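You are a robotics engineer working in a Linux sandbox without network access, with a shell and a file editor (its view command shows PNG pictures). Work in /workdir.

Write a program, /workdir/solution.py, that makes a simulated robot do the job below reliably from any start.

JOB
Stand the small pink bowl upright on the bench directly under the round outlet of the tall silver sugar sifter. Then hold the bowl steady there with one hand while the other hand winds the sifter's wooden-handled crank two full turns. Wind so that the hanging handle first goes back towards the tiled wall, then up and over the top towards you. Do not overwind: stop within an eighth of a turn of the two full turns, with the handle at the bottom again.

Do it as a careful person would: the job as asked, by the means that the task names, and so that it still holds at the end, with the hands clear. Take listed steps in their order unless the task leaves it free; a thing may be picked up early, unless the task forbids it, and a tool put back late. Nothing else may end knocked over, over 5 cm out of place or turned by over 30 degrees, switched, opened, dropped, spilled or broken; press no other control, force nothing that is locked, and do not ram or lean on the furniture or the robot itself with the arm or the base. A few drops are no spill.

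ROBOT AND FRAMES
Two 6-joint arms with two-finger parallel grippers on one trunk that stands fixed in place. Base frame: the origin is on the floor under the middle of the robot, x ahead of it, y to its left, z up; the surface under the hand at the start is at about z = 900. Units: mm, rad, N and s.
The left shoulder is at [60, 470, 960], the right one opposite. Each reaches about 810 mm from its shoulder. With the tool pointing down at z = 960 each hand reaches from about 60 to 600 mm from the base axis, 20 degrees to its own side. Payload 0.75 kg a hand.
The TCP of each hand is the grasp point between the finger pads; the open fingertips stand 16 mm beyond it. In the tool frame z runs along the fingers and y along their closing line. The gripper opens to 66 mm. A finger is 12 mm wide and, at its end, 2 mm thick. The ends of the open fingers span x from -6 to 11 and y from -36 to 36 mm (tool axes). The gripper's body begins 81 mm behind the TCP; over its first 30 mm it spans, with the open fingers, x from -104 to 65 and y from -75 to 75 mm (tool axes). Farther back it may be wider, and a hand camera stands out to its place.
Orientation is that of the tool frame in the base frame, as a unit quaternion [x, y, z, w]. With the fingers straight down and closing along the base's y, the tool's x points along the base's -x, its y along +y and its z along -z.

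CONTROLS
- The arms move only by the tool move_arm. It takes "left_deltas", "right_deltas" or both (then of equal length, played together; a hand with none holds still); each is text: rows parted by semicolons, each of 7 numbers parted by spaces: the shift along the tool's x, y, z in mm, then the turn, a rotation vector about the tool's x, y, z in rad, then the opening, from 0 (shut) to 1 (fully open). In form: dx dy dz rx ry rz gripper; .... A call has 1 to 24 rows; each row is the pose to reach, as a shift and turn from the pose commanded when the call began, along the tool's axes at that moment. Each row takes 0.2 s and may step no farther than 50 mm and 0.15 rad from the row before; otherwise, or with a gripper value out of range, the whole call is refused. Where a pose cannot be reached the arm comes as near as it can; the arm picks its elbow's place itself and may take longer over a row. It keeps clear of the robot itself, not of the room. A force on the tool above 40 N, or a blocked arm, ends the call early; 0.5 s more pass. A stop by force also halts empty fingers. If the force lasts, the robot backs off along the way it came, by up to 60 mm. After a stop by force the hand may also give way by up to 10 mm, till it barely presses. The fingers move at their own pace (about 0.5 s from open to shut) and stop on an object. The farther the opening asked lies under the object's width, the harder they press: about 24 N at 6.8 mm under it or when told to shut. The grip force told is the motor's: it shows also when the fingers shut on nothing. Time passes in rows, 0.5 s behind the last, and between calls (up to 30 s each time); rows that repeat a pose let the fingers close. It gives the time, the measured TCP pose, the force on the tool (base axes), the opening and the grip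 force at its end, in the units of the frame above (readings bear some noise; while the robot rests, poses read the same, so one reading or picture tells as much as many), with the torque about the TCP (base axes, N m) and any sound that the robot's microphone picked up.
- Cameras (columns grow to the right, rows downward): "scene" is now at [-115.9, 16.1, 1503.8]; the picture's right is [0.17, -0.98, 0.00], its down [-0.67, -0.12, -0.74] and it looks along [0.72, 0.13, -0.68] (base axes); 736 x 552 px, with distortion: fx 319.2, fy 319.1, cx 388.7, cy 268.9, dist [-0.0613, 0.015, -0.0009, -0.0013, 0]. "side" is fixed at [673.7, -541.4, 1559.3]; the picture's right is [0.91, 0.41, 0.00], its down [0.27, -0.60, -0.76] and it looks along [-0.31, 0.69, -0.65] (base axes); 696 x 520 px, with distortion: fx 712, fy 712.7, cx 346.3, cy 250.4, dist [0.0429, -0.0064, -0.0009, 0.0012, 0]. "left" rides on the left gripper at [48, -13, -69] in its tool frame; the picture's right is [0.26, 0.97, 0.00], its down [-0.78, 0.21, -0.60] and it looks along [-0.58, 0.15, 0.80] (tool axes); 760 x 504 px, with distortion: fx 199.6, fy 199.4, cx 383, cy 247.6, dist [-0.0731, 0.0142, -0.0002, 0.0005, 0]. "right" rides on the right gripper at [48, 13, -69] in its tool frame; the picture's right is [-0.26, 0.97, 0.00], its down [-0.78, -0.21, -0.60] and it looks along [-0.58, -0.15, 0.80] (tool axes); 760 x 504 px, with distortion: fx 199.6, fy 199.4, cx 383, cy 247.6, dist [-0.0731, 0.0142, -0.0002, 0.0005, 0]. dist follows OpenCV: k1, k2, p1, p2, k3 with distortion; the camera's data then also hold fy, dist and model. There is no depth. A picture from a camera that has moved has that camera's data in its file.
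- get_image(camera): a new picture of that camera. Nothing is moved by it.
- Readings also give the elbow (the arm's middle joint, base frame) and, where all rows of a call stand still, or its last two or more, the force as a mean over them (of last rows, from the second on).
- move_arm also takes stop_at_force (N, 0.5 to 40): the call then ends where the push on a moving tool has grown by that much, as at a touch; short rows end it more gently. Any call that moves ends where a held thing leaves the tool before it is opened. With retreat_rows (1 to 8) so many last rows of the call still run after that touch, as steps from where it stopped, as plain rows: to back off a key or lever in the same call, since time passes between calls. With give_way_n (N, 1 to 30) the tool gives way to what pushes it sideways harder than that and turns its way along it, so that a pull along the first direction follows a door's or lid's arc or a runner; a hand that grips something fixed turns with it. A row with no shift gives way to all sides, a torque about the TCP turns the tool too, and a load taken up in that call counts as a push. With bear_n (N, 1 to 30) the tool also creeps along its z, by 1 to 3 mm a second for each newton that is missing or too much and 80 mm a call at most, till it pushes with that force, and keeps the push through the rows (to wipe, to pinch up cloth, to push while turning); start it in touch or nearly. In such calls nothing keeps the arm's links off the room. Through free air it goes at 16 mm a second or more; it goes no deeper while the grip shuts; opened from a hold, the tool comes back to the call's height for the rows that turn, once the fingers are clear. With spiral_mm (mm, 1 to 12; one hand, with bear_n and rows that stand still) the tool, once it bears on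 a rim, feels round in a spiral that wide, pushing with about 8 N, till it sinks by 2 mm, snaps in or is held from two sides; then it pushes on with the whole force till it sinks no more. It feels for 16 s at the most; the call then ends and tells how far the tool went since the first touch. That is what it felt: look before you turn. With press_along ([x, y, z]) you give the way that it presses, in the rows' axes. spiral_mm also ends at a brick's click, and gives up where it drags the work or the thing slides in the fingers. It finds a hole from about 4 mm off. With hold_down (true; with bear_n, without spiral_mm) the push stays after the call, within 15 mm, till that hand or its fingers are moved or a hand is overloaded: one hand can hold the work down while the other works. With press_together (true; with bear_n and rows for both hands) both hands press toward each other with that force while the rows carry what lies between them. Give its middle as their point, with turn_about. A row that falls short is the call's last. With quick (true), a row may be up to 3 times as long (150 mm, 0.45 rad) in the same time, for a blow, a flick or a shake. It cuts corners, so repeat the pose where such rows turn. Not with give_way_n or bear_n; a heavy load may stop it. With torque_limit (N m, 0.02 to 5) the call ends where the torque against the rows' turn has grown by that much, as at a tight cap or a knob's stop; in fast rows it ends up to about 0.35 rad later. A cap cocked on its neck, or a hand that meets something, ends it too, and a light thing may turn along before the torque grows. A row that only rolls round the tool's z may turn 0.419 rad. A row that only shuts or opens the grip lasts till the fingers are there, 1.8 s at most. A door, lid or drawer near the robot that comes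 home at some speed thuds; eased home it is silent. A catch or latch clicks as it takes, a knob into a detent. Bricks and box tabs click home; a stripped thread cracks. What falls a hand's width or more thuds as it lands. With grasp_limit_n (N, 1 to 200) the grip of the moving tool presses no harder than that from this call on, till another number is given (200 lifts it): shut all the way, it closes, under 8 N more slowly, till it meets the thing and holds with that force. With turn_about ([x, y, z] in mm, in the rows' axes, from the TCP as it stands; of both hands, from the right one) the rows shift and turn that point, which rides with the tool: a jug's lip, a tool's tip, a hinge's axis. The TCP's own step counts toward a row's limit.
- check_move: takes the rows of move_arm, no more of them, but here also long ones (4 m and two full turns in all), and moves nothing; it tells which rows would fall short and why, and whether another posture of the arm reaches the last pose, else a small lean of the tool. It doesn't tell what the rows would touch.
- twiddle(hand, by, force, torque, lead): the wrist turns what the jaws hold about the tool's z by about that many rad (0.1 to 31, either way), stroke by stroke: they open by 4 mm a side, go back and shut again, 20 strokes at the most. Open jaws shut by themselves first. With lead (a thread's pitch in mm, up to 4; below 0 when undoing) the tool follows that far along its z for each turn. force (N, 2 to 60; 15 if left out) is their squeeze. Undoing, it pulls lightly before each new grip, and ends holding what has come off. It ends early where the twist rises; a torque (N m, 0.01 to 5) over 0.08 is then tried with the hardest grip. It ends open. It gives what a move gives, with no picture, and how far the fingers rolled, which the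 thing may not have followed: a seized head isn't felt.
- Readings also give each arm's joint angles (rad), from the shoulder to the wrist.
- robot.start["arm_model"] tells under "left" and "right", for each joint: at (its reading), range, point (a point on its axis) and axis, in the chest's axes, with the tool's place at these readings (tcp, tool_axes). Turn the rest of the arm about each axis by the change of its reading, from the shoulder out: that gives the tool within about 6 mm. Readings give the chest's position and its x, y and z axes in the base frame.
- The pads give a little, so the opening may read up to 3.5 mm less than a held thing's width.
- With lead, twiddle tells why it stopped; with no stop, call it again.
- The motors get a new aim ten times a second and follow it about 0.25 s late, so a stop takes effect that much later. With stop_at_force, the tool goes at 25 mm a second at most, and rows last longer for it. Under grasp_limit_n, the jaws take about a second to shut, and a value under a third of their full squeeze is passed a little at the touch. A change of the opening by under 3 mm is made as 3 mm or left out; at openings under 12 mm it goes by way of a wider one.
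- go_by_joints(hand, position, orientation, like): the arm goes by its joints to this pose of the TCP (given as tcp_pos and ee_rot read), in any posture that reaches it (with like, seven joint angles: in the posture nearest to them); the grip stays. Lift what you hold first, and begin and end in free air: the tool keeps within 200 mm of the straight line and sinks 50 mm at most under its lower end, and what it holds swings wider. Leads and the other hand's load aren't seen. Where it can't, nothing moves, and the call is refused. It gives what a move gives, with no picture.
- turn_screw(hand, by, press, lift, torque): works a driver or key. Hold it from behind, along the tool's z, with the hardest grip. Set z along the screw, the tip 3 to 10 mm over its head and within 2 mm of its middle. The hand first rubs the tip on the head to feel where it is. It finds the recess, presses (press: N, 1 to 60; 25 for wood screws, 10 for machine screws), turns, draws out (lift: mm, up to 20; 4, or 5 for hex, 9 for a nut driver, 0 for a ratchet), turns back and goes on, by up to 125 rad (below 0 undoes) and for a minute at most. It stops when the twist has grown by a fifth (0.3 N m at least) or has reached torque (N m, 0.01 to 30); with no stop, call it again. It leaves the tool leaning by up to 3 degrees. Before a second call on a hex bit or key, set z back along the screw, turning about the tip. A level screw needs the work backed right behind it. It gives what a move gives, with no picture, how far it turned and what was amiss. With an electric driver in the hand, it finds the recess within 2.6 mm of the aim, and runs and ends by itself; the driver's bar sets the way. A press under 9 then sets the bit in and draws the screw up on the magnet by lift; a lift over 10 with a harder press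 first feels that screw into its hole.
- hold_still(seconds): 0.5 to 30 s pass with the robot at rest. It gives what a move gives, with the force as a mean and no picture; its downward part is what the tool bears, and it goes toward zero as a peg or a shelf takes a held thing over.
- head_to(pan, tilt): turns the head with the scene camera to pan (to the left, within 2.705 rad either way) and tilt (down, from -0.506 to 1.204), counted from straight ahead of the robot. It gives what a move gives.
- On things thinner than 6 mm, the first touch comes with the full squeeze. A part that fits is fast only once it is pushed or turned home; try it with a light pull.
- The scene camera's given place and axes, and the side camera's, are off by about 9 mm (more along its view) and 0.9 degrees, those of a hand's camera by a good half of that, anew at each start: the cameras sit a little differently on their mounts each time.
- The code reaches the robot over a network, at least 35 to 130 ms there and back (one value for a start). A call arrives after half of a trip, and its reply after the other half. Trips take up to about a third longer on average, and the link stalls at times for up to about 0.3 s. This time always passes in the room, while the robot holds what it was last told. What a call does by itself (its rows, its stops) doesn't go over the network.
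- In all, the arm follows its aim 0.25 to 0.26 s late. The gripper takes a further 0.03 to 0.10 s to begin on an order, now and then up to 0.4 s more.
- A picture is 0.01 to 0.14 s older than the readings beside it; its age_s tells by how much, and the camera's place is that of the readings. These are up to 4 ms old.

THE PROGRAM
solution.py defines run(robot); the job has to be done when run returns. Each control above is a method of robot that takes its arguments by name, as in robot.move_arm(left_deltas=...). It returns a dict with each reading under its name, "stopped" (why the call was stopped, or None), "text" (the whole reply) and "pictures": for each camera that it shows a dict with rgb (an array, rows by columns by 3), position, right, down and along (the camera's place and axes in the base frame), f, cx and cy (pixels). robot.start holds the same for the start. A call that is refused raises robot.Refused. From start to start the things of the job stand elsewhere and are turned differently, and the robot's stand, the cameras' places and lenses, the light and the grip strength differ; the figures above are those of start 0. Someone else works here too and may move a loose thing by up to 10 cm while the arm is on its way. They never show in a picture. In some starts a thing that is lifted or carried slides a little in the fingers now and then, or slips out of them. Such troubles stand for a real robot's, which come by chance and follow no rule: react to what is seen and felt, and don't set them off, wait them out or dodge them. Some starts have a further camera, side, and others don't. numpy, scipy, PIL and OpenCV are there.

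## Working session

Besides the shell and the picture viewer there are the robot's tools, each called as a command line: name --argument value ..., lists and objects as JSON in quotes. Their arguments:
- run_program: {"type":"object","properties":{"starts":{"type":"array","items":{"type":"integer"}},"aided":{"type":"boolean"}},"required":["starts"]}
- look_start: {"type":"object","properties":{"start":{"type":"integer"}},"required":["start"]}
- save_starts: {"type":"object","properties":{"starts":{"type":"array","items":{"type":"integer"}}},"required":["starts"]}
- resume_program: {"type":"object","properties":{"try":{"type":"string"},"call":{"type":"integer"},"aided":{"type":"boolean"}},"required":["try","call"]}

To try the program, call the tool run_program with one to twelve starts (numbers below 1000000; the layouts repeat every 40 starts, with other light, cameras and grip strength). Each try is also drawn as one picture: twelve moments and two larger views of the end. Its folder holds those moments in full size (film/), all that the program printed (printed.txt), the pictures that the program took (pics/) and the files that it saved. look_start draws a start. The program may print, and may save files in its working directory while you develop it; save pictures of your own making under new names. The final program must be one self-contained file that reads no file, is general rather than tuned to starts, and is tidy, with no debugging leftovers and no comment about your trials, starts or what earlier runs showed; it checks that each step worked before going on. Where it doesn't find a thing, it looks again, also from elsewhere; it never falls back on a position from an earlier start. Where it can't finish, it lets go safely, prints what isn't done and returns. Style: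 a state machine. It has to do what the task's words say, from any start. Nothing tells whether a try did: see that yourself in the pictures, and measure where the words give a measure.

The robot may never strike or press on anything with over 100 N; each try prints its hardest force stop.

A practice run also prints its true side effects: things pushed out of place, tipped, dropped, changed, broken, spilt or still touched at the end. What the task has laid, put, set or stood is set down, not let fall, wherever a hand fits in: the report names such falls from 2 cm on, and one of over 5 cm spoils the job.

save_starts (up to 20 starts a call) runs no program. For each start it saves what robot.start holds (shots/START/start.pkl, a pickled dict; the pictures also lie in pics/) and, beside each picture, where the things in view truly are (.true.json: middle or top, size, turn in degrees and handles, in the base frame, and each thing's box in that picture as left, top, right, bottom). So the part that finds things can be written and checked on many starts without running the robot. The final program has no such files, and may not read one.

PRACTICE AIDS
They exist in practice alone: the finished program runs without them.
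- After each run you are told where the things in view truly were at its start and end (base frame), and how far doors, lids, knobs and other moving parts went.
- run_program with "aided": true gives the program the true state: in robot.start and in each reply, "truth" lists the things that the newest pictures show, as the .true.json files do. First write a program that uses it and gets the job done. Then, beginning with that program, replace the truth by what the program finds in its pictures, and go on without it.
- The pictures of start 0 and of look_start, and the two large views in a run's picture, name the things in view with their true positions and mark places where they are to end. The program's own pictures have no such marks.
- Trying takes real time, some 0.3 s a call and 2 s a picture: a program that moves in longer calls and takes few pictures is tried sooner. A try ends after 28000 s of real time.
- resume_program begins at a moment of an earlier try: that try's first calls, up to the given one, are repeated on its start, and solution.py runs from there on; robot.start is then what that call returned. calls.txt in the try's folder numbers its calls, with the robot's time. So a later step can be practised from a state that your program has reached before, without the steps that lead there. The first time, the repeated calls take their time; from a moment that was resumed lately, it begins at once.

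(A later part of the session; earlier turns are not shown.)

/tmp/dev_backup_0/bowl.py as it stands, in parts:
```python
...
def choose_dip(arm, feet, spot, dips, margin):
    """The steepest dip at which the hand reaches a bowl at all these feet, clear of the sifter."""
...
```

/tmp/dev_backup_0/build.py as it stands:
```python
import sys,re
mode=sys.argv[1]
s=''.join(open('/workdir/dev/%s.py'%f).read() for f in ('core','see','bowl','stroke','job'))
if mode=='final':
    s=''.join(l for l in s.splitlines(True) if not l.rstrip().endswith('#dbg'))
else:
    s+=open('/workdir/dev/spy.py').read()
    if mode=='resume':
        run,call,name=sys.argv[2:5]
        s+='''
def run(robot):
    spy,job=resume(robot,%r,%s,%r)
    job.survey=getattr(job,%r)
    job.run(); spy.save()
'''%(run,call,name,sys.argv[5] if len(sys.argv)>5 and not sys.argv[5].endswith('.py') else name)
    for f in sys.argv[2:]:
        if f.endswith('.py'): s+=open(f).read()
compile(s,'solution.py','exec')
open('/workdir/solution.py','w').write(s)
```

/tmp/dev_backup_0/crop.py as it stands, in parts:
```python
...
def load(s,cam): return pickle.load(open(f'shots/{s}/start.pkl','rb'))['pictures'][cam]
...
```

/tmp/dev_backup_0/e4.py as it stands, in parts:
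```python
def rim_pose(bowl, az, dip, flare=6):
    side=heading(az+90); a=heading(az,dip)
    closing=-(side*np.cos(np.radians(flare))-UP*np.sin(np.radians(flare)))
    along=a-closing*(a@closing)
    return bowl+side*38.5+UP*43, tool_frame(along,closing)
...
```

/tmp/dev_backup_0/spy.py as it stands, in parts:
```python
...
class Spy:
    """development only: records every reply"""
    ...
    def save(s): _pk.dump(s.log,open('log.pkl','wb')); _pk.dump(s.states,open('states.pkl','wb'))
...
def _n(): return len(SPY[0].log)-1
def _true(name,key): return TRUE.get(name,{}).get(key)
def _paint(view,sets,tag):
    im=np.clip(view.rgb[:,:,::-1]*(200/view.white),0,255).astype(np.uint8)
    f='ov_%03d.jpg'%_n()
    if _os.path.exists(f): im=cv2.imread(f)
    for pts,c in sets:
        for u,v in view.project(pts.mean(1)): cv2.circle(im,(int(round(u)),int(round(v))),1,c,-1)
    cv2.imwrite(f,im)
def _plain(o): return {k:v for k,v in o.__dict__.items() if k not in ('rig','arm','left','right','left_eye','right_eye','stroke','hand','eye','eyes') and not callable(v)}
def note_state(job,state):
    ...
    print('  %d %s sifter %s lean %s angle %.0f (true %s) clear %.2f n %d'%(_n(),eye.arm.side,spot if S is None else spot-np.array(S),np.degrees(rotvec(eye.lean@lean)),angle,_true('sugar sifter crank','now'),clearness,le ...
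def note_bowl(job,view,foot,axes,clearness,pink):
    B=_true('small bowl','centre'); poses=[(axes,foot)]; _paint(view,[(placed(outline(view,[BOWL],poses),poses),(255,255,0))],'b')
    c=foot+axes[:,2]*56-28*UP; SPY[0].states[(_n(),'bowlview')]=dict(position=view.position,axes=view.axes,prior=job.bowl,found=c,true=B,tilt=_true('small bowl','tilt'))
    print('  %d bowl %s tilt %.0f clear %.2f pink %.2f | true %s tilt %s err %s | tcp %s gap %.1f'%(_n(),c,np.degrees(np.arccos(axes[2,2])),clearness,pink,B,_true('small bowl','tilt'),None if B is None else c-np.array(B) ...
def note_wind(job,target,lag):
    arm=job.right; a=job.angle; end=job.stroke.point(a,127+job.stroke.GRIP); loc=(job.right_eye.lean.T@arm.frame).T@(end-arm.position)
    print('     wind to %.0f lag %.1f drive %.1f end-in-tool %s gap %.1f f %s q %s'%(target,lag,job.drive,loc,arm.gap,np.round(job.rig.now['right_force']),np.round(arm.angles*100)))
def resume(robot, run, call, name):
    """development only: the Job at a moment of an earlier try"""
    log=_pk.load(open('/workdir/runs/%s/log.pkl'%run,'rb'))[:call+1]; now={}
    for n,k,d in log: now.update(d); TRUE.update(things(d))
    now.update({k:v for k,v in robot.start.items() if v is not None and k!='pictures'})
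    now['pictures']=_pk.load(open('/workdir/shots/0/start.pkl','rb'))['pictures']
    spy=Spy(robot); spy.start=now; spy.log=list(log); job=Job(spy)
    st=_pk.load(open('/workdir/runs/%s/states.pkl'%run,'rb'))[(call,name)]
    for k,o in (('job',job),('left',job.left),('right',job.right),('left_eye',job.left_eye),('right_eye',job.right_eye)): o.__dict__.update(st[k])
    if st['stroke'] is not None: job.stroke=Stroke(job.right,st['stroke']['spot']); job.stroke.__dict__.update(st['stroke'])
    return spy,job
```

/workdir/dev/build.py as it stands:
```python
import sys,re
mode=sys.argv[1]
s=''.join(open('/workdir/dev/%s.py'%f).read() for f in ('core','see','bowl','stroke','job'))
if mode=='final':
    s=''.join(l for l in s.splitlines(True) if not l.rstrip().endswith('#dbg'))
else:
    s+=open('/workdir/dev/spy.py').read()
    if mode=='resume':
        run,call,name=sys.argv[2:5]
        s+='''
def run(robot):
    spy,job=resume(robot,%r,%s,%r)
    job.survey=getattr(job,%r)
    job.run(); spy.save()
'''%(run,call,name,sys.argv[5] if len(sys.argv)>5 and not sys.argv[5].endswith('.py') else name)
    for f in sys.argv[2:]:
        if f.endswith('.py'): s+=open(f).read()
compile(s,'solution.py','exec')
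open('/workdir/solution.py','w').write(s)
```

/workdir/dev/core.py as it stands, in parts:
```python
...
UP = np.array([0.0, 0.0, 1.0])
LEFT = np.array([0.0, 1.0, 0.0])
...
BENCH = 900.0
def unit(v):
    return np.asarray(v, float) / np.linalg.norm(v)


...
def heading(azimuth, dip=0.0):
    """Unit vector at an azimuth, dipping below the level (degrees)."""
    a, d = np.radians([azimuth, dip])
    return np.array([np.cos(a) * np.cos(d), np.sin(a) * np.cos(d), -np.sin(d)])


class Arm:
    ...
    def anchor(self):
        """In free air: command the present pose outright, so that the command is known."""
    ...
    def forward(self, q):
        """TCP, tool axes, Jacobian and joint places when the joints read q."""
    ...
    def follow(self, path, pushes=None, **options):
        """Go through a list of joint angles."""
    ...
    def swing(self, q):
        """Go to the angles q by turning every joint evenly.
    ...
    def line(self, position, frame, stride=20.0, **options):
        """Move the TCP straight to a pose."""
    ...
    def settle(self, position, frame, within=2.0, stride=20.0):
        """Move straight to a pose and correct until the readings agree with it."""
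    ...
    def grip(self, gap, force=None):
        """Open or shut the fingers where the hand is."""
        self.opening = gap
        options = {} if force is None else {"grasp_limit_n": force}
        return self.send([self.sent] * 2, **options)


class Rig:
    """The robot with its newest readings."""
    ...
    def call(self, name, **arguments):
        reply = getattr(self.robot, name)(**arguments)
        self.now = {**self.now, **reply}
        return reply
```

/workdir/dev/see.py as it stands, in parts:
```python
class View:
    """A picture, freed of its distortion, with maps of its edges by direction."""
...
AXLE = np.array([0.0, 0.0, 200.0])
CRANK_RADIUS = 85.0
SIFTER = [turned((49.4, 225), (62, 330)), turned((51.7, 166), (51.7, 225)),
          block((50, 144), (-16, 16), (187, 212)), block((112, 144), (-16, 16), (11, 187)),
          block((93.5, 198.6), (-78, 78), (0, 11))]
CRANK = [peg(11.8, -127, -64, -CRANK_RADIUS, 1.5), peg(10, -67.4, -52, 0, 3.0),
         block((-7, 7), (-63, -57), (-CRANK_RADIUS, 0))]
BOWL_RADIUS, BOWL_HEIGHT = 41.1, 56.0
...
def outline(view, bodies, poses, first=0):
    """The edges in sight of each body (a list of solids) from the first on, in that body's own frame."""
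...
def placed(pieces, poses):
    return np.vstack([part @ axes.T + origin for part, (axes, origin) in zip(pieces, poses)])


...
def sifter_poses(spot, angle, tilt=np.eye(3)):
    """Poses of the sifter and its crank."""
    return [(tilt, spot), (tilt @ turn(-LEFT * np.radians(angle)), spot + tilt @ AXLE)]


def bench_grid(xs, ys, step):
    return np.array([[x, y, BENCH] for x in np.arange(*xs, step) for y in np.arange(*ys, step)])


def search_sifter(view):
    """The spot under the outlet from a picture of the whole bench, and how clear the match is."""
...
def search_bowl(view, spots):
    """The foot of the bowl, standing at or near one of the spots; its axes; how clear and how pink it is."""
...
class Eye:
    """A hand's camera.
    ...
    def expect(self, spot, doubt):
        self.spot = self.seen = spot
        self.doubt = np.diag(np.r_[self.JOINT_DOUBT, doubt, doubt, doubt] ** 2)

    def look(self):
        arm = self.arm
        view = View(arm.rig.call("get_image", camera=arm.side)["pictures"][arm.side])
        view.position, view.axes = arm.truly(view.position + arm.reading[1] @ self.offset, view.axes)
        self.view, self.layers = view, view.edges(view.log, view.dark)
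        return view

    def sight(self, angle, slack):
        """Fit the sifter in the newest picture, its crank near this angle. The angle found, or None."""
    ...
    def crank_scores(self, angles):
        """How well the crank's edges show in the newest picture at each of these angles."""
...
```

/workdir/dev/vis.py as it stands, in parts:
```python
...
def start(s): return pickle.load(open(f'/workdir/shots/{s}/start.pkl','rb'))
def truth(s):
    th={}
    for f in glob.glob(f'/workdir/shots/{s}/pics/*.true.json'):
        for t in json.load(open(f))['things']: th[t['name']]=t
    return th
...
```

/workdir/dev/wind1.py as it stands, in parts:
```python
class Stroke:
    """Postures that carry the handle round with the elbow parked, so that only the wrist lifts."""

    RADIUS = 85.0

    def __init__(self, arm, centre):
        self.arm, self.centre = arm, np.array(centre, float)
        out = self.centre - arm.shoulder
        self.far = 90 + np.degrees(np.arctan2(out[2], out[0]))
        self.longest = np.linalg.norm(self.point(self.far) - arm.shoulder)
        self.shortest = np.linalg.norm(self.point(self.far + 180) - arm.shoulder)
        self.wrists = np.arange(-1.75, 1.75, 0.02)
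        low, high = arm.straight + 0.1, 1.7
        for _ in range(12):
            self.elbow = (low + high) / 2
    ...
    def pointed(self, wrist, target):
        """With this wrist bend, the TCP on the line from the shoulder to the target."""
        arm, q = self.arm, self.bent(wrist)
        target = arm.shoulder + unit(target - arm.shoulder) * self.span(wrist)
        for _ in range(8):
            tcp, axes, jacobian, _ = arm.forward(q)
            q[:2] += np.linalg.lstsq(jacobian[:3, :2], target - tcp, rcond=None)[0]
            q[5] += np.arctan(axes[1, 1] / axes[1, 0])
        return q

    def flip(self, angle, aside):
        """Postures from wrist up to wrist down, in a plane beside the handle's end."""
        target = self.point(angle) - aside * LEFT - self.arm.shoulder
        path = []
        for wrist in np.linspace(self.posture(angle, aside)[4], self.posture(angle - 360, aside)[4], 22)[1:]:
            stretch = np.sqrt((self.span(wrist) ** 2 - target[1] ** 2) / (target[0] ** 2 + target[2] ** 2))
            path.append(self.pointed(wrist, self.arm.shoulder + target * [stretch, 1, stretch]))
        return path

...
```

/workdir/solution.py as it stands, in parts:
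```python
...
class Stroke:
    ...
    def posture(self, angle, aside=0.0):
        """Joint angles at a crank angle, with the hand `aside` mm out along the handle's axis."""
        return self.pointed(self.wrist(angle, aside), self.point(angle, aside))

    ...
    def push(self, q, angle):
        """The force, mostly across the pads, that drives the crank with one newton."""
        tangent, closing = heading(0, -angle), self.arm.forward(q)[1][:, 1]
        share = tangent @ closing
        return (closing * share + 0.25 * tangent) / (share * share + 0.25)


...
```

```bash
cd /workdir; cat > dev/stroke.py <<'EOF'


class Stroke:
    """Postures that carry the handle round with the elbow parked, so that only the wrist lifts.

    The hand hangs down over the near half of the circle, straightens towards the far point and
    bends up behind the handle to the top. There it has to let go and bend down again.
    Angles of the crank are in degrees from the bottom, from TOP - 360 to TOP.
    """

    GRIP = -107.0
    TOP = 192.0

    def __init__(self, arm, spot, elbow=None):
        self.arm, self.spot, self.elbow = arm, spot, elbow
        out = spot + AXLE - arm.shoulder
        self.far = 90 + np.degrees(np.arctan2(out[2], out[0]))
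        self.wrists = np.arange(-1.75, 1.75, 0.02)
        low, high = arm.straight + 0.1, 1.7
        for _ in range(12 if elbow is None else 0):
            self.elbow = (low + high) / 2
            if max(self.span(w) for w in self.wrists[50:95:2]) > self.distance(self.far):
                low = self.elbow
            else:
                high = self.elbow
        self.spans = np.array([self.span(w) for w in self.wrists])

    def point(self, angle, aside=0.0):
        a = np.radians(angle)
        return self.spot + AXLE + [CRANK_RADIUS * np.sin(a), self.GRIP - aside, -CRANK_RADIUS * np.cos(a)]

    def distance(self, angle, aside=0.0):
        return np.linalg.norm(self.point(angle, aside) - self.arm.shoulder)

    def bent(self, wrist):
        roll, offsets = 0.4 * np.tanh((wrist / 0.6) ** 3), self.arm.offsets
        return np.array([0.6, 0.6, self.elbow, roll - offsets[3], wrist - offsets[4], 1.57])

    def span(self, wrist):
        return np.linalg.norm(self.arm.forward(self.bent(wrist))[0] - self.arm.shoulder)

    def wrist(self, angle, aside):
        top, distance = self.spans.argmax(), self.distance(angle, aside)
        shortest, longest = self.distance(self.far + 180), self.distance(self.far)
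        distance -= (longest - self.spans[top]) * (max(0.0, distance - shortest) / (longest - shortest)) ** 3
        part = slice(top + 1) if angle > self.far else slice(None, top - 1, -1)
        return np.interp(distance, self.spans[part], self.wrists[part])

    def posture(self, angle, aside=0.0):
        """Joint angles at a crank angle, with the hand `aside` mm out along the handle's axis."""
        return self.pointed(self.wrist(angle, aside), self.point(angle, aside))

    def pointed(self, wrist, target):
        """With this wrist bend, the TCP on the line from the shoulder to the target."""
        arm, q, free = self.arm, self.bent(wrist), [0, 1]
        target = arm.shoulder + unit(target - arm.shoulder) * self.span(wrist)
        lowest = arm.limits[1, 1] - 0.04
        for step in range(14):
            if step == 6 and q[1] > lowest:
                q[1], free = lowest, [0, 2, 4]
            tcp, axes, jacobian, _ = arm.forward(q)
            q[free] += np.linalg.lstsq(jacobian[:3, free], target - tcp, rcond=None)[0]
            q[5] += np.arctan(axes[1, 1] / axes[1, 0])
        return q

    def flip(self, angle, aside):
        """Postures from wrist up to wrist down, in a plane beside the handle's end."""
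        target, path = self.point(angle, aside) - self.arm.shoulder, []
        for wrist in np.linspace(self.wrist(angle, aside), self.wrist(angle - 360, aside), 22)[1:]:
            stretch = np.sqrt((self.span(wrist) ** 2 - target[1] ** 2) / (target[0] ** 2 + target[2] ** 2))
            path.append(self.pointed(wrist, self.arm.shoulder + target * [stretch, 1, stretch]))
        return path

    def share(self, q, angle):
        """How squarely a pad faces the way that the handle goes, from -1 to 1."""
        return heading(0, -angle) @ self.arm.forward(q)[1][:, 1]

    def push(self, q, angle):
        """The force, mostly across the pads, that drives the crank with one newton."""
        share = self.share(q, angle)
        return (self.arm.forward(q)[1][:, 1] * share + 0.25 * heading(0, -angle)) / (share * share + 0.25)

    def angle_of(self, position, near):
        """The crank angle, close to `near`, that goes with a place of the TCP."""
        x, _, z = position - self.spot - AXLE
        return near + (np.degrees(np.arctan2(x, -z)) - near + 180) % 360 - 180
EOF
cat > dev/job.py <<'EOF'


class Job:
    """The job as a state machine: each state is a method that returns the next one."""

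    REST = {"left": np.array([0.64, -0.49, 1.96, -0.1, 1.06, -2.8]),
            "right": np.array([0.37, -0.3, 2.43, -0.28, -0.6, 1.79])}
    GAZES = [(0.08, 0.65), (-0.15, 0.75), (0.3, 0.75)]
    GATE = np.array([-125.0, -20.0, 0.0])
    LIFT = 12.0
    TURNS = 720.0
    DRIVE = 4.5
    CAGE = 31.0
    CLEAR = 75.0

    def __init__(self, robot):
        self.rig = Rig(robot)
        self.left, self.right = self.rig.left, self.rig.right
        self.left_eye, self.right_eye = Eye(self.left), Eye(self.right)
        self.bowl = self.hold = self.stroke = self.problem = None
        self.dip, self.homing, self.on_handle = 60, False, False
        self.angle, self.laps, self.phase = 0.0, 0.0, 0.0

    def run(self):
        state, visits = self.survey, {}
        while state:
            stage = (state, self.angle // 90)
            visits[stage] = visits.get(stage, 0) + 1
            if visits[stage] > 9:
                state = self.give_up("no success in the step " + state.__name__)
            note_state(self, state)  #dbg
            try:
                state = state()
            except self.rig.robot.Refused as refusal:
                state = None if state == self.let_go else self.give_up("a move was refused: %s" % refusal)
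        if self.problem:
            print("Not done: %s. The crank has gone %.0f of %.0f degrees." % (self.problem, self.angle, self.TURNS))

    def give_up(self, problem):
        self.problem = problem
        return self.let_go

    def overviews(self):
        for pan, tilt in self.GAZES:
            self.rig.call("head_to", pan=pan, tilt=tilt)
            yield View(self.rig.call("get_image", camera="scene")["pictures"]["scene"])

    def see_bowl(self, view, spots):
        """Look for the bowl at these spots and note where it is."""
        foot, axes, clearness, pink = search_bowl(view, spots)
        note_bowl(self, view, foot, axes, clearness, pink)  #dbg
        if clearness < 0.25 or pink < 0.35:
            return False
        self.bowl = foot + (axes[:, 2] - UP) * BOWL_HEIGHT
        return True

    def watch(self, reach):
        """Take a picture with the left hand. Returns how far the bowl is from where it was thought, or None."""
        view, before = self.left_eye.look(), self.bowl
        self.left_eye.sight(self.angle, 1)
        spots = bench_grid((-reach, reach), (-reach, reach), reach / 30) + before - BENCH * UP
        return np.linalg.norm(self.bowl - before) if self.see_bowl(view, spots) else None

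    def survey(self):
        """Take the hands out of the head's view and find the sifter."""
        for arm in (self.left, self.right):
            arm.anchor()
            arm.swing(self.REST[arm.side])
        for view in self.overviews():
            spot, clearness = search_sifter(view)
            print("scene sifter", spot, clearness)  #dbg
            if clearness > 0.3:
                self.left_eye.expect(spot, 11)
                return self.find_bowl
        return self.give_up("the sifter was not found")

    def find_bowl(self):
        """Look for the bowl with the head, then at it and the sifter with the left hand."""
        self.left.swing(self.REST["left"])
        spot = self.left_eye.spot
        spots = bench_grid((spot[0] - 420, spot[0] + 60), (spot[1] - 280, spot[1] + 320), 5.0)
        found = any(self.see_bowl(view, spots) for view in self.overviews())
        self.left.settle(*rim_pose(self.left, spot + [-240, 90, 140], 25), 10, 30)
        view = self.left_eye.look()
        self.left_eye.sight(self.angle, 1)
        if self.see_bowl(view, spots) or found:
            return self.take_bowl
        return self.find_bowl

    def take_bowl(self):
        """Come down on the rim in stages, looking again at each, and pinch it."""
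        arm, spot = self.left, self.left_eye.spot
        offset = (self.bowl - spot)[:2]
        along = np.clip(offset @ self.GATE[:2] / (self.GATE @ self.GATE), 0, 1)
        self.homing = np.linalg.norm(offset - along * self.GATE[:2]) < 25
        if self.homing:
            self.dip = choose_dip(arm, np.linspace(self.bowl, spot, 4), spot, (36, 39, 42, 45), 8)
        else:
            self.dip = choose_dip(arm, np.linspace(self.bowl, spot + self.GATE, 4), spot, range(35, 61, 5), 20)
        print("dip", self.dip, "homing", self.homing)  #dbg
        if self.dip is None:
            return self.give_up("the bowl or its place is out of reach")
        arm.opening = 30
        for back, reach in ((100, 150), (42, 120), (0, 60)):
            position, frame = rim_pose(arm, self.bowl, self.dip)
            if not arm.settle(position - back * frame[:, 2], frame, 2 + back / 20, 10 + back / 5):
                return self.back_off
            moved = self.watch(reach)
            if moved is None:
                return self.back_off
            if moved > 12 + 0.2 * back:
                self.withdraw()
                return self.take_bowl
        position, frame = rim_pose(arm, self.bowl, self.dip)
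        if np.linalg.norm(position - arm.position) > 2.5:
            arm.settle(position, frame, 1.5)
        arm.grip(0, 20)
        return self.carry_bowl if arm.gap < 12 else self.back_off

    def withdraw(self):
        """Open the left hand and draw it out of the bowl."""
        arm = self.left
        if arm.opening == 0:
            arm.grip(30)
        position, frame = arm.position, arm.frame
        if position[2] < BENCH + BOWL_HEIGHT + 45:
            arm.line(position - 60 * frame[:, 2], frame, 12)
            arm.anchor()

    def back_off(self):
        """After a mishap: get clear of the bowl and look for it anew."""
        self.withdraw()
        if self.watch(150) is not None:
            return self.take_bowl
        self.left.line(self.left.position + [-60, 20, 60], self.left.frame)
        return self.find_bowl

    def carry_bowl(self):
        """Carry the bowl just above the bench, to the gate before the sifter or from there under the outlet."""
        arm, eye, height = self.left, self.left_eye, self.bowl[2]
        lift = self.LIFT * UP
        shift = lift
        for _ in range(10):
            place = arm.position + shift
            if not arm.settle(place, rim_pose(arm, self.bowl + shift, self.dip)[1], 3, 12):
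                return self.back_off
            self.bowl = self.bowl + shift
            moved = self.watch(30)
            if moved is None or moved > 15:
                break
            rest = (eye.seen + (0 if self.homing else self.GATE) - self.bowl) * [1, 1, 0]
            if np.linalg.norm(rest) < (3 if self.homing else 10):
                break
            shift = rest * min(1, 80 / np.linalg.norm(rest)) + (place - arm.position) * UP
        drop = self.LIFT
        if self.homing:
            drop = np.clip(self.bowl[2] - eye.seen[2], drop - 8, drop + 6)
        if not arm.settle(arm.position - (drop - 1) * UP, arm.forward(arm.goal)[1], 2, 4):
            return self.back_off
        self.bowl = self.bowl - drop * UP
        return self.check_bowl

    def check_bowl(self):
        """Let the bowl stand by itself and see where it is; under the outlet, take hold of it again."""
        arm = self.left
        arm.grip(30)
        if self.watch(40) is None:
            return self.back_off
        miss = np.linalg.norm((self.bowl - self.left_eye.seen)[:2])
        print("miss", miss)  #dbg
        if miss > 10:
            self.withdraw()
            return self.take_bowl
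        arm.grip(0, 10)
        moved, self.hold = self.watch(30), arm.gap
        if moved is None or moved > 8 or not 1 < self.hold < 14:
            return self.back_off
        return self.face_crank

    def face_crank(self):
        """Bring the open right hand to the plane beside the handle's end."""
        if self.stroke is None:
            self.right_eye.expect(self.left_eye.spot, 7)
            self.stroke = Stroke(self.right, self.right_eye.spot)
            self.right.opening = 50
            self.right.swing(self.stroke.posture(self.phase, 90))
        return self.find_crank

    def see_crank(self, guess, slack):
        """Take a picture with the right hand and note the crank's angle, if it shows near the guess."""
        eye = self.right_eye
        eye.look()
        angle = eye.sight(guess, min(slack, 8))
        if angle is not None and (slack > 8 or eye.crank_scores([angle])[0] < 0.27):
            angles = guess + np.arange(-3 * slack, 3 * slack)
            angle = eye.sight(angles[eye.crank_scores(angles).argmax()], 2)
        self.stroke = Stroke(self.right, eye.spot, self.stroke.elbow)
        note_crank(self, angle)  #dbg
        if angle is None or eye.crank_scores([angle])[0] < 0.27:
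            return False
        self.angle = angle
        return True

    def circle_to(self, phase):
        """Move the right hand round beside the handle's end."""
        phases = np.linspace(self.phase, phase, int(abs(phase - self.phase) / 12) + 2)[1:]
        self.phase = phase
        self.right.follow([self.stroke.posture(a, self.CLEAR) for a in phases])

    def find_crank(self):
        """From beside the handle's end: see how far the crank has gone, from other places if need be."""
        for phase in (None, self.angle - self.laps, 30, -60):
            if phase is not None:
                self.circle_to(phase)
            if self.see_crank(self.angle, 8 if phase is None else 50):
                break
        else:
            return self.give_up("the crank was not found")
        if self.angle > self.TURNS - 15:
            return self.let_go
        if self.angle - self.laps > self.stroke.TOP - 20:
            self.right.follow(self.stroke.flip(self.phase, self.CLEAR))
            self.laps, self.phase = self.laps + 360, self.phase - 360
        return self.take_handle if self.holding() else self.check_bowl

    def holding(self):
        return abs(self.left.gap - self.hold) < 3

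    def take_handle(self):
        """Slide the open right hand on to the handle from its end."""
        arm = self.right
        if abs(self.angle - self.laps - self.phase) > 15:
            self.circle_to(self.angle - self.laps)
        self.stroke, self.phase = Stroke(arm, self.right_eye.spot), self.angle - self.laps
        arm.swing(self.stroke.posture(self.phase, 60))
        if not self.see_crank(self.angle, 6):
            return self.find_crank
        self.phase, self.on_handle = self.angle - self.laps, True
        if not arm.follow([self.stroke.posture(self.phase, aside) for aside in (45, 30, 15, 0)]):
            return self.leave_handle
        return self.wind

    def pinch_handle(self):
        self.right.grip(0, 10)
        return 14 < self.right.gap < 28

    def wind(self):
        """One step round. The handle rides loosely between the fingers where a pad can push it, else pinched."""
        arm, stroke = self.right, self.stroke
        end = min(stroke.TOP, self.TURNS + 6 - self.laps)
        if self.phase > end - 3 or not self.holding():
            return self.leave_handle
        phases = np.linspace(self.phase, end, 4 * int((end - self.phase) / 33) + 5)[1:5]
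        path = [stroke.posture(a) for a in phases]
        if min(abs(stroke.share(q, a)) for q, a in zip(path, phases)) > 0.62:
            if arm.opening != self.CAGE:
                arm.grip(self.CAGE)
        else:
            seat = stroke.posture(self.angle - self.laps)
            if arm.opening or np.linalg.norm(np.cross(LEFT, arm.forward(seat)[0] - arm.position)) > 8:
                arm.opening = 36
                arm.follow([arm.goal, seat, seat])
                if not self.pinch_handle():
                    return self.leave_handle
        went = arm.follow(path, [self.DRIVE * stroke.push(q, a) for q, a in zip(path, phases)])
        self.phase = phases[-1] if went else stroke.angle_of(arm.position, self.phase)
        if not self.see_crank(self.phase + self.laps, 8):
            if not self.pinch_handle():
                return self.leave_handle
            self.angle = stroke.angle_of(arm.position, self.phase) + self.laps
        note_wind(self)  #dbg
        return self.wind if went and abs(self.phase + self.laps - self.angle) < 20 else self.leave_handle

    def slide_off(self):
        arm = self.right
        self.phase = self.stroke.angle_of(arm.position, self.phase)
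        arm.opening = 50
        arm.follow([arm.goal] * 2 + [self.stroke.posture(self.phase, aside) for aside in (0, 20, 45, self.CLEAR)])
        arm.anchor()
        self.on_handle = False

    def leave_handle(self):
        """Open the right hand and slide it off the handle's end."""
        self.slide_off()
        return self.find_crank

    def let_go(self):
        """Take both hands clear, and see that the bowl stands where it should."""
        if self.on_handle:
            self.slide_off()
        if self.stroke:
            self.right.swing(self.REST["right"])
        self.withdraw()
        if not self.problem and (self.watch(40) is None or np.linalg.norm((self.bowl - self.left_eye.seen)[:2]) > 20):
            self.problem = "the bowl has not stayed under the outlet"
        self.left.line(self.left.position + [-80, 40, 50], self.left.frame)


def run(robot):
    robot = spy = Spy(robot)  #dbg
    Job(robot).run()
    spy.save()  #dbg
EOF
python - <<'EOF'
s=open('/workdir/dev/spy.py').read()
a=s.index('def _plain'); b=s.index('def note_bowl')
s=s[:a]+'''def _plain(o): return {k:v for k,v in o.__dict__.items() if k not in ('rig','arm','left','right','left_eye','right_eye','stroke','hand','eye','eyes','view','layers') and not callable(v)}
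def note_state(job,state):
    if state.__name__!='wind': print('== %s  call %d t=%.0f'%(state.__name__,_n(),job.rig.now['time_s']))
    import copy
    SPY[0].states[(_n(),state.__name__)]=copy.deepcopy({k:(None if o is None else _plain(o)) for k,o in (('job',job),('left',job.left),('right',job.right),('left_eye',job.left_eye),('right_eye',job.right_eye),('stroke',job.stroke))})
    SPY[0].save()
def note_sifter(eye,seen,lean,angle,clearness,z):
    if clearness==0: return
    S=_true('sugar sifter stand','top'); view=eye.view
    poses=sifter_poses(seen,angle,lean); pts=placed(outline(view,[SIFTER,CRANK],poses),poses); _paint(view,[(pts,(0,255,0))],'s')
    SPY[0].states[(_n(),'sifterview')]=dict(position=view.position,axes=view.axes,prior=eye.spot,found=seen,lean=lean,angle=angle,true=_true('sugar sifter crank','now'))
    eye.note='%s z %s %s clear %.2f n %d spot %s'%(eye.arm.side[0],np.round(z[:3]),np.degrees(z[3:]),clearness,len(pts),np.round(eye.spot if S is None else eye.spot-np.array(S)))
    if eye.arm.side=='left': print('  %d'%_n(),eye.note)
def note_crank(job,angle):
    eye=job.right_eye
    print('  %d'%_n(),getattr(eye,'note',''),'angle',None if angle is None else '%.0f score %.2f'%(angle,eye.crank_scores([angle])[0]),'(true %s)'%_true('sugar sifter crank','now'))
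'''+s[b:]
a=s.index('def note_wind'); b=s.index('def resume')
s=s[:a]+'''def note_wind(job):
    arm=job.right; p=job.stroke.point(job.angle); R=arm.frame; loc=R.T@(p-arm.position); ax=R.T@LEFT; k=-loc[0]/ax[0]
    print('       phase %.0f lag %.0f open %.0f gap %.1f | handle y %.0f side %.1f depth %.1f | f %s q %s'%(job.phase,job.phase+job.laps-job.angle,arm.opening,arm.gap,job.stroke.GRIP+k,loc[1],-(loc[2]+k*ax[2]),np.round(job.rig.now['right_force']),np.round(arm.angles*100)))
'''+s[b:]
s=s.replace("print('  %d bowl %s tilt %.0f clear %.2f pink %.2f | true %s tilt %s err %s | tcp %s gap %.1f'%(_n(),c,np.degrees(np.arccos(axes[2,2])),clearness,pink,B,_true('small bowl','tilt'),None if B is None else c-np.array(B),job.left.position,job.left.gap))",
"print('  %d bowl %s tilt %.0f clear %.2f pink %.2f | tilt %s err %s | gap %.1f'%(_n(),np.round(c),np.degrees(np.arccos(axes[2,2])),clearness,pink,_true('small bowl','tilt'),None if B is None else np.round(c-np.array(B)),job.left.gap))")
s=s.replace("now['pictures']=_pk.load(open('/workdir/shots/0/start.pkl','rb'))['pictures']","now['pictures']=_pk.load(open('/workdir/shots/0/start.pkl','rb'))['pictures']; now['arm_model']=log[0][2]['arm_model']")
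open('/workdir/dev/spy.py','w').write(s)
EOF
sed -i 's/^        arm, eye, height = self.left, self.left_eye, self.bowl\[2\]$/        arm, eye = self.left, self.left_eye/; /^        lift = self.LIFT \* UP$/d; s/^        shift = lift$/        shift = self.LIFT * UP/' dev/job.py
python dev/build.py dev
cat > /tmp/t2.py <<'EOF'
exec(open('/workdir/dev/vis.py').read())
for s in range(int(sys.argv[1]),40,2):
    st=start(s); T=truth(s); v=View(st['pictures']['scene']); S=np.array(T['sugar sifter stand']['top']); B=np.array(T['small bowl']['centre']) if 'small bowl' in T else None
    spots=bench_grid((S[0]-420,S[0]+60),(S[1]-280,S[1]+320),5.0); foot,axes,cl,pink=search_bowl(v,spots)
    print(s,S[:2],'bowl rel',None if B is None else (B-S)[:2],'err',None if B is None else np.round(foot+axes[:,2]*56-28*UP-B),'clear %.2f pink %.2f'%(cl,pink))
EOF
export OMP_NUM_THREADS=1; (python /tmp/t2.py 1 > /tmp/r1.txt &); python /tmp/t2.py 0; sleep 3; cat /tmp/r1.txt
```

```text
0 [590.  20.] bowl rel [-162.  -73.] err [21. -2.  0.] clear 0.50 pink 0.71
2 [590. 120.] bowl rel [-270.  -79.] err [7. 4. 0.] clear 0.59 pink 0.83
4 [590. 120.] bowl rel [-178.  -35.] err [-11.  19.  -2.] clear 0.50 pink 0.75
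6 [590.  20.] bowl rel [-261.  -81.] err [ 2. 17. -1.] clear 0.50 pink 0.82
8 [640. 120.] bowl rel [-260.   69.] err [-29.  -5.   1.] clear 0.46 pink 0.73
10 [640.  20.] bowl rel [-249.  -73.] err [ 1. -0. -0.] clear 0.57 pink 0.77
12 [690. 120.] bowl rel [-190.   -7.] err [-19.   7.  -1.] clear 0.45 pink 0.75
14 [590.  20.] bowl rel [-207.  -38.] err [-14.  -5.   1.] clear 0.54 pink 0.76
16 [590. 120.] bowl rel [-239.   15.] err [-7.  1.  4.] clear 0.60 pink 0.80
18 [640.  70.] bowl rel [-223.  -52.] err [ 9. -0.  0.] clear 0.59 pink 0.76
20 [690.  70.] bowl rel [-88. -41.] err [ 5. -8.  0.] clear 0.45 pink 0.69
22 [640.  70.] bowl rel [-250.   18.] err [13. -4. -3.] clear 0.55 pink 0.78
24 [690. 120.] bowl rel [-225.  -20.] err [-16.   1.  -1.] clear 0.32 pink 0.65
26 [640. 120.] bowl rel [-95. -50.] err [-2.  6. -0.] clear 0.49 pink 0.73
28 [590.  70.] bowl rel [-203.  -14.] err [-1. 12.  3.] clear 0.63 pink 0.74
30 [640.  70.] bowl rel [-138.   39.] err [ 3. -6.  2.] clear 0.45 pink 0.71
32 [640. 120.] bowl rel [-115.  -74.] err [ 2. 10.  2.] clear 0.43 pink 0.70
34 [640.  20.] bowl rel [-229.  -40.] err [-2. 13.  1.] clear 0.54 pink 0.76
36 [640.  20.] bowl rel [-242.   -7.] err [-9. -2.  5.] clear 0.56 pink 0.79
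38 [640.  70.] bowl rel [-228.    5.] err [-14. -16.   0.] clear 0.43 pink 0.75
1 [590.  20.] bowl rel [-154.   42.] err [ 11. -25.  -2.] clear 0.53 pink 0.68
3 [690.  70.] bowl rel [-85. -12.] err [ -1. -15.  -2.] clear 0.21 pink 0.58
5 [590.  20.] bowl rel [-99.  54.] err [31.  8.  0.] clear 0.35 pink 0.61
7 [590.  20.] bowl rel [-253.  -76.] err [ 9.  4. -0.] clear 0.46 pink 0.82
9 [590.  70.] bowl rel [-278.   74.] err [-3. 15.  1.] clear 0.49 pink 0.85
11 [640.  70.] bowl rel [-236.  -67.] err [ 8. -1. -4.] clear 0.59 pink 0.74
13 [640. 120.] bowl rel [-161.  -18.] err [24. -1.  0.] clear 0.35 pink 0.73
15 [590.  20.] bowl rel [-100.  126.] err [-3. 13.  2.] clear 0.29 pink 0.69
17 [640.  70.] bowl rel [-201.   -7.] err [17. 10.  1.] clear 0.57 pink 0.73
19 [640.  70.] bowl rel [-303.   43.] err [-7. -4. -1.] clear 0.58 pink 0.81
21 [590.  70.] bowl rel [-205.   32.] err [-8.  3. -2.] clear 0.50 pink 0.75
23 [690.  70.] bowl rel [-138.    0.] err [-15.  -4.   1.] clear 0.42 pink 0.74
25 [590.  20.] bowl rel [-157.   46.] err [19.  2. -3.] clear 0.51 pink 0.70
27 [640. 120.] bowl rel [-208.  -20.] err [ 9.  2. -1.] clear 0.54 pink 0.75
29 [590.  20.] bowl rel [-295.   66.] err [ 8. -2.  1.] clear 0.51 pink 0.85
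31 [ 640. -130.] bowl rel [-89.  43.] err [ 6. -8.  2.] clear 0.38 pink 0.72
33 [690.  70.] bowl rel [-110.    4.] err [-23.   6.   2.] clear 0.49 pink 0.71
35 [640.  70.] bowl rel [-299.   -1.] err [19.  2.  1.] clear 0.56 pink 0.79
37 [690. 120.] bowl rel [-305.   36.] err [15. 20. -1.] clear 0.62 pink 0.75
39 [590. 120.] bowl rel [-168.  -76.] err [-25.   1.   1.] clear 0.57 pink 0.76
```

run_program --starts '[11,2]' --aided true

```text
start 11: the program ran to its end; ended at 277 s after 185 calls; force stops 0; side effects: none; picture: runs/018_start11/film.png
truly, at the start (base frame, mm): small bowl middle [404.0, 3.0, 928.0], turned 76.0 degrees; sugar sifter stand top [640.0, 70.0, 900.0], turned -180.0 degrees; sugar sifter crank middle [640.0, -15.0, 1033.0], turned to 0.0 degrees (shut 0.0, open 360.0); egg wash bowl middle [440.0, -150.0, 920.0], turned 180.0 degrees; plum pastry middle [419.0, 260.0, 915.0]; chilled pie in its tin middle [562.0, -150.0, 915.0], turned 180.0 degrees
truly, at the end (base frame, mm): small bowl middle [633.0, 79.0, 928.0], turned 94.0 degrees; sugar sifter stand top [640.0, 70.0, 900.0], turned -180.0 degrees; sugar sifter crank middle [639.0, -15.0, 1033.0], turned to 719.4 degrees (shut 0.0, open 360.0); plum pastry middle [419.0, 260.0, 915.0]; egg wash bowl middle [440.0, -150.0, 920.0], turned 180.0 degrees; poppy seed mill crank middle [640.0, 395.0, 1033.0], turned to 0.0 degrees (shut 0.0, open 360.0); chilled pie in its tin middle [562.0, -150.0, 915.0], turned 180.0 degrees; rolling pin middle [580.0, -450.0, 928.0], turned -90.0 degrees; small steel bowl middle [640.0, 480.0, 930.0], turned 180.0 degrees; dough ball middle [760.0, -330.0, 919.0]; glazing brush middle [735.0, -160.0, 906.0],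 turned -90.0 degrees; nozzle drawer middle [431.0, -350.0, 697.0], slid to 0.0 (shut 0.0, open 370.0); dough ball middle [760.0, -450.0, 920.0]
truly, parts that move: sugar sifter crank turns from 0 (shut) to 360 (open) degrees: 0 at the start, -0.6 to 719.4 on the way, 719.4 at the end; poppy seed mill crank turns from 0 (shut) to 360 (open) degrees: 0 at the start, 0 to 0 on the way, 0 at the end; nozzle drawer slides from 0 (shut) to 370 (open) mm: 0 at the start, 0 to 0 on the way, 0 at the end
side -2.6 depth -2.5 | f [15.  9.  0.] q [ 53. 118.  36. -29. -97. 126.]
== leave_handle  call 139 t=196
== find_crank  call 141 t=200
  142 r z [1. 1. 5.] [-1.1  0.6 -0. ] clear 0.61 n 175 spot [ 6. -6. -2.] angle 552 score 0.47 (true 553.1)
== take_handle  call 143 t=206
  145 r z [ 3.  1. -2.] [ 1.  -0.3  0.1] clear 0.51 n 714 spot [ 6. -6. -2.] angle 553 score 0.44 (true 553.1)
  149 r z [ 0. -1.  1.] [ 0.7 -0.1  0.4] clear 0.50 n 423 spot [ 7. -6. -2.] angle 581 score 0.44 (true 580.6)
       phase -138 lag 1 open 31 gap 30.4 | handle y -103 side 1.7 depth -3.9 | f [ 8.  4. -0.] q [ 55.  79.  29.  51. 114. 185.]
  151 r z [-0. -1.  5.] [0.1 0.9 0.1] clear 0.39 n 684 spot [ 7. -6. -2.] angle 616 score 0.34 (true 613.8)
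       phase -109 lag -5 open 31 gap 30.6 | handle y -105 side 0.5 depth 0.7 | f [-9. -8. -4.] q [ 56.  80.  32.  51. 129. 201.]
  155 r z [-0. -0. -3.] [ 0.4 -0.2 -0.2] clear 0.42 n 590 spot [ 7. -6. -1.] angle 635 score 0.37 (true 636.4)
       phase -80 lag 5 open 0 gap 20.7 | handle y -116 side 0.1 depth 11.7 | f [4. 3. 6.] q [ 56.  86.  30.  51. 136. 208.]
== leave_handle  call 157 t=228
== find_crank  call 159 t=231
  160 r z [-0. -0. -0.] [ 0.4 -0.4  0.1] clear 0.54 n 551 spot [ 7. -6. -2.] angle 641 score 0.47 (true 641.9)
== take_handle  call 160 t=231
  163 r z [-0.  0. -0.] [ 0.6 -0.4 -0.2] clear 0.54 n 426 spot [ 7. -6. -2.] angle 642 score 0.49 (true 641.9)
  168 r z [-1. -0. -1.] [ 0.6 -0.2 -0.1] clear 0.52 n 511 spot [ 7. -6. -3.] angle 663 score 0.42 (true 663.9)
       phase -50 lag 6 open 0 gap 19.2 | handle y -118 side -0.2 depth 18.6 | f [-15.  -5.   0.] q [ 55.  94.  28.  51. 133. 206.]
  172 r z [ 1. -1. -1.] [ 0.4 -0.1  0.6] clear 0.45 n 495 spot [ 7. -6. -3.] angle 697 score 0.40 (true 699.1)
       phase -22 lag 1 open 0 gap 23.2 | handle y -108 side -1.1 depth 1.2 | f [-7. -1.  2.] q [ 52. 101.  26.  50. 120. 196.]
  175 r z [-2. -0.  1.] [ 0.2 -0.5  0.2] clear 0.52 n 477 spot [ 7. -6. -3.] angle 719 score 0.48 (true 719.4)
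       phase 6 lag 7 open 31 gap 31.0 | handle y -132 side -4.9 depth 27.1 | f [-4. -2. -4.] q [ 49. 104.  33.  51.  93. 176.]
== leave_handle  call 175 t=254
== find_crank  call 177 t=258
  178 r z [ 0. -0. -2.] [ 0.5 -0.  -0. ] clear 0.60 n 413 spot [ 7. -6. -3.] angle 718 score 0.47 (true 719.4)
== let_go  call 178 t=258
  184 l z [ 2.  0. -1.] [-0.   0.2 -0. ] clear 0.58 n 405 spot [ 2.  5. -0.]
  184 bowl [638.  83. 927.] tilt 5 clear 0.66 pink 0.78 | tilt 0 err [ 5.  4. -1.] | gap 30.4

start 2: the program ran to its end; ended at 236 s after 164 calls; force stops 0; side effects: none; picture: runs/018_start2/film.png
truly, at the start (base frame, mm): small bowl middle [320.0, 41.0, 928.0], turned -49.0 degrees; sugar sifter stand top [590.0, 120.0, 900.0], turned 180.0 degrees; sugar sifter crank middle [590.0, 35.0, 1033.0], turned to 0.0 degrees (shut 0.0, open 360.0); egg wash bowl middle [390.0, -100.0, 920.0], turned 180.0 degrees; plum pastry middle [369.0, 310.0, 915.0]; chilled pie in its tin middle [512.0, -100.0, 915.0], turned 180.0 degrees; poppy seed mill crank middle [590.0, 445.0, 1033.0], turned to 0.0 degrees (shut 0.0, open 360.0); rolling pin middle [530.0, -400.0, 928.0], turned -90.0 degrees
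truly, at the end (base frame, mm): small bowl middle [592.0, 124.0, 928.0], turned -23.0 degrees; sugar sifter stand top [590.0, 120.0, 900.0], turned 180.0 degrees; sugar sifter crank middle [592.0, 35.0, 1033.0], turned to 721.5 degrees (shut 0.0, open 360.0); plum pastry middle [369.0, 310.0, 915.0]; rolling pin middle [530.0, -400.0, 928.0], turned -90.0 degrees; poppy seed mill crank middle [590.0, 445.0, 1033.0], turned to 0.0 degrees (shut 0.0, open 360.0); egg wash bowl middle [390.0, -100.0, 920.0], turned 180.0 degrees; chilled pie in its tin middle [512.0, -100.0, 915.0], turned 180.0 degrees; dough ball middle [710.0, -280.0, 919.0]; dough ball middle [710.0, -400.0, 920.0]; small steel bowl middle [590.0, 530.0, 930.0], turned 180.0 degrees; glazing brush middle [685.0, -110.0, 906.0], turned -90.0 degrees; baking tray middle [740.0, -400.0, 908.0], turned -90.0 degrees; dough ball middle [710.0, -520.0, 919.0]; nozzle drawer middle [381.0, -300.0, 697.0], slid to 0.0 (shut 0.0, open 370.0)
truly, parts that move: sugar sifter crank turns from 0 (shut) to 360 (open) degrees: 0 at the start, 0 to 721.5 on the way, 721.5 at the end; poppy seed mill crank turns from 0 (shut) to 360 (open) degrees: 0 at the start, 0 to 0 on the way, 0 at the end; nozzle drawer slides from 0 (shut) to 370 (open) mm: 0 at the start, 0 to 0 on the way, 0 at the end
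1.9)
       phase 163 lag 0 open 31 gap 31.6 | handle y -115 side -3.6 depth 8.3 | f [-21. -21.   1.] q [ 62.  99.  63. -35. -87. 126.]
  131 r z [ 1. -0.  1.] [ 0.2  0.3 -0.2] clear 0.50 n 277 spot [-4. -4. -4.] angle 552 score 0.35 (true 552.3)
       phase 192 lag -0 open 31 gap 31.6 | handle y -108 side -4.0 depth 3.7 | f [-1. -4.  4.] q [  65.  103.   63.  -36. -116.  104.]
== leave_handle  call 131 t=181
== find_crank  call 133 t=185
  134 r z [1. 1. 6.] [-0.5  1.2 -0. ] clear 0.64 n 188 spot [-4. -4. -4.] angle 552 score 0.48 (true 552.4)
== take_handle  call 135 t=191
  137 r z [ 2.  1. -1.] [ 0.1 -0.1  0.1] clear 0.49 n 771 spot [-4. -3. -4.] angle 553 score 0.41 (true 552.4)
  141 r z [0. 0. 1.] [ 0.  -0.   0.3] clear 0.50 n 521 spot [-4. -4. -3.] angle 580 score 0.40 (true 580.0)
       phase -138 lag 1 open 31 gap 32.5 | handle y -98 side 2.2 depth -9.2 | f [11.  9.  4.] q [ 70.  60.  64.  45.  88. 183.]
  143 r z [-0.  0.  4.] [-0.1  0.5  0. ] clear 0.41 n 702 spot [-4. -4. -3.] angle 613 score 0.36 (true 611.0)
       phase -109 lag -2 open 31 gap 32.5 | handle y -102 side 2.6 depth -3.7 | f [ 3. -1.  6.] q [ 71.  62.  65.  45. 103. 202.]
  147 r z [-1.  0. -2.] [ 0.1 -0.4 -0.1] clear 0.47 n 619 spot [-4. -4. -2.] angle 641 score 0.38 (true 641.7)
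       phase -81 lag -1 open 0 gap 23.8 | handle y -110 side 0.6 depth 2.9 | f [-17. -14.  -0.] q [ 70.  67.  66.  45. 109. 209.]
  149 r z [-0.  0. -1.] [ 0.  -0.2  0. ] clear 0.51 n 529 spot [-4. -4. -3.] angle 669 score 0.40 (true 669.8)
       phase -52 lag -1 open 0 gap 22.0 | handle y -114 side -0.2 depth 8.3 | f [-23. -14.  -1.] q [ 69.  75.  65.  44. 106. 206.]
  151 r z [-3. -1.  1.] [ 0.  -0.1 -0.2] clear 0.50 n 498 spot [-4. -4. -3.] angle 697 score 0.41 (true 695.8)
       phase -23 lag 0 open 0 gap 20.3 | handle y -116 side 1.5 depth 11.4 | f [-30. -19.  -3.] q [ 66.  81.  64.  44.  94. 196.]
  154 r z [-2. -1. -1.] [ 0.1 -0.4 -0.3] clear 0.49 n 505 spot [-4. -4. -3.] angle 722 score 0.41 (true 721.3)
       phase 6 lag 4 open 31 gap 32.2 | handle y -117 side -4.8 depth 11.4 | f [0. 2. 1.] q [ 64.  85.  65.  44.  73. 178.]
== leave_handle  call 154 t=216
== find_crank  call 156 t=220
  157 r z [ 1. -0. -2.] [ 0.4 -0.3 -0. ] clear 0.61 n 436 spot [-5. -4. -3.] angle 721 score 0.48 (true 721.5)
== let_go  call 157 t=220
  163 l z [ 0. -0. -2.] [-0.  -0.3  0. ] clear 0.55 n 366 spot [-7.  5. -1.]
  163 bowl [587. 129. 925.] tilt 6 clear 0.61 pink 0.85 | tilt 0 err [-5.  5. -3.] | gap 30.4
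```

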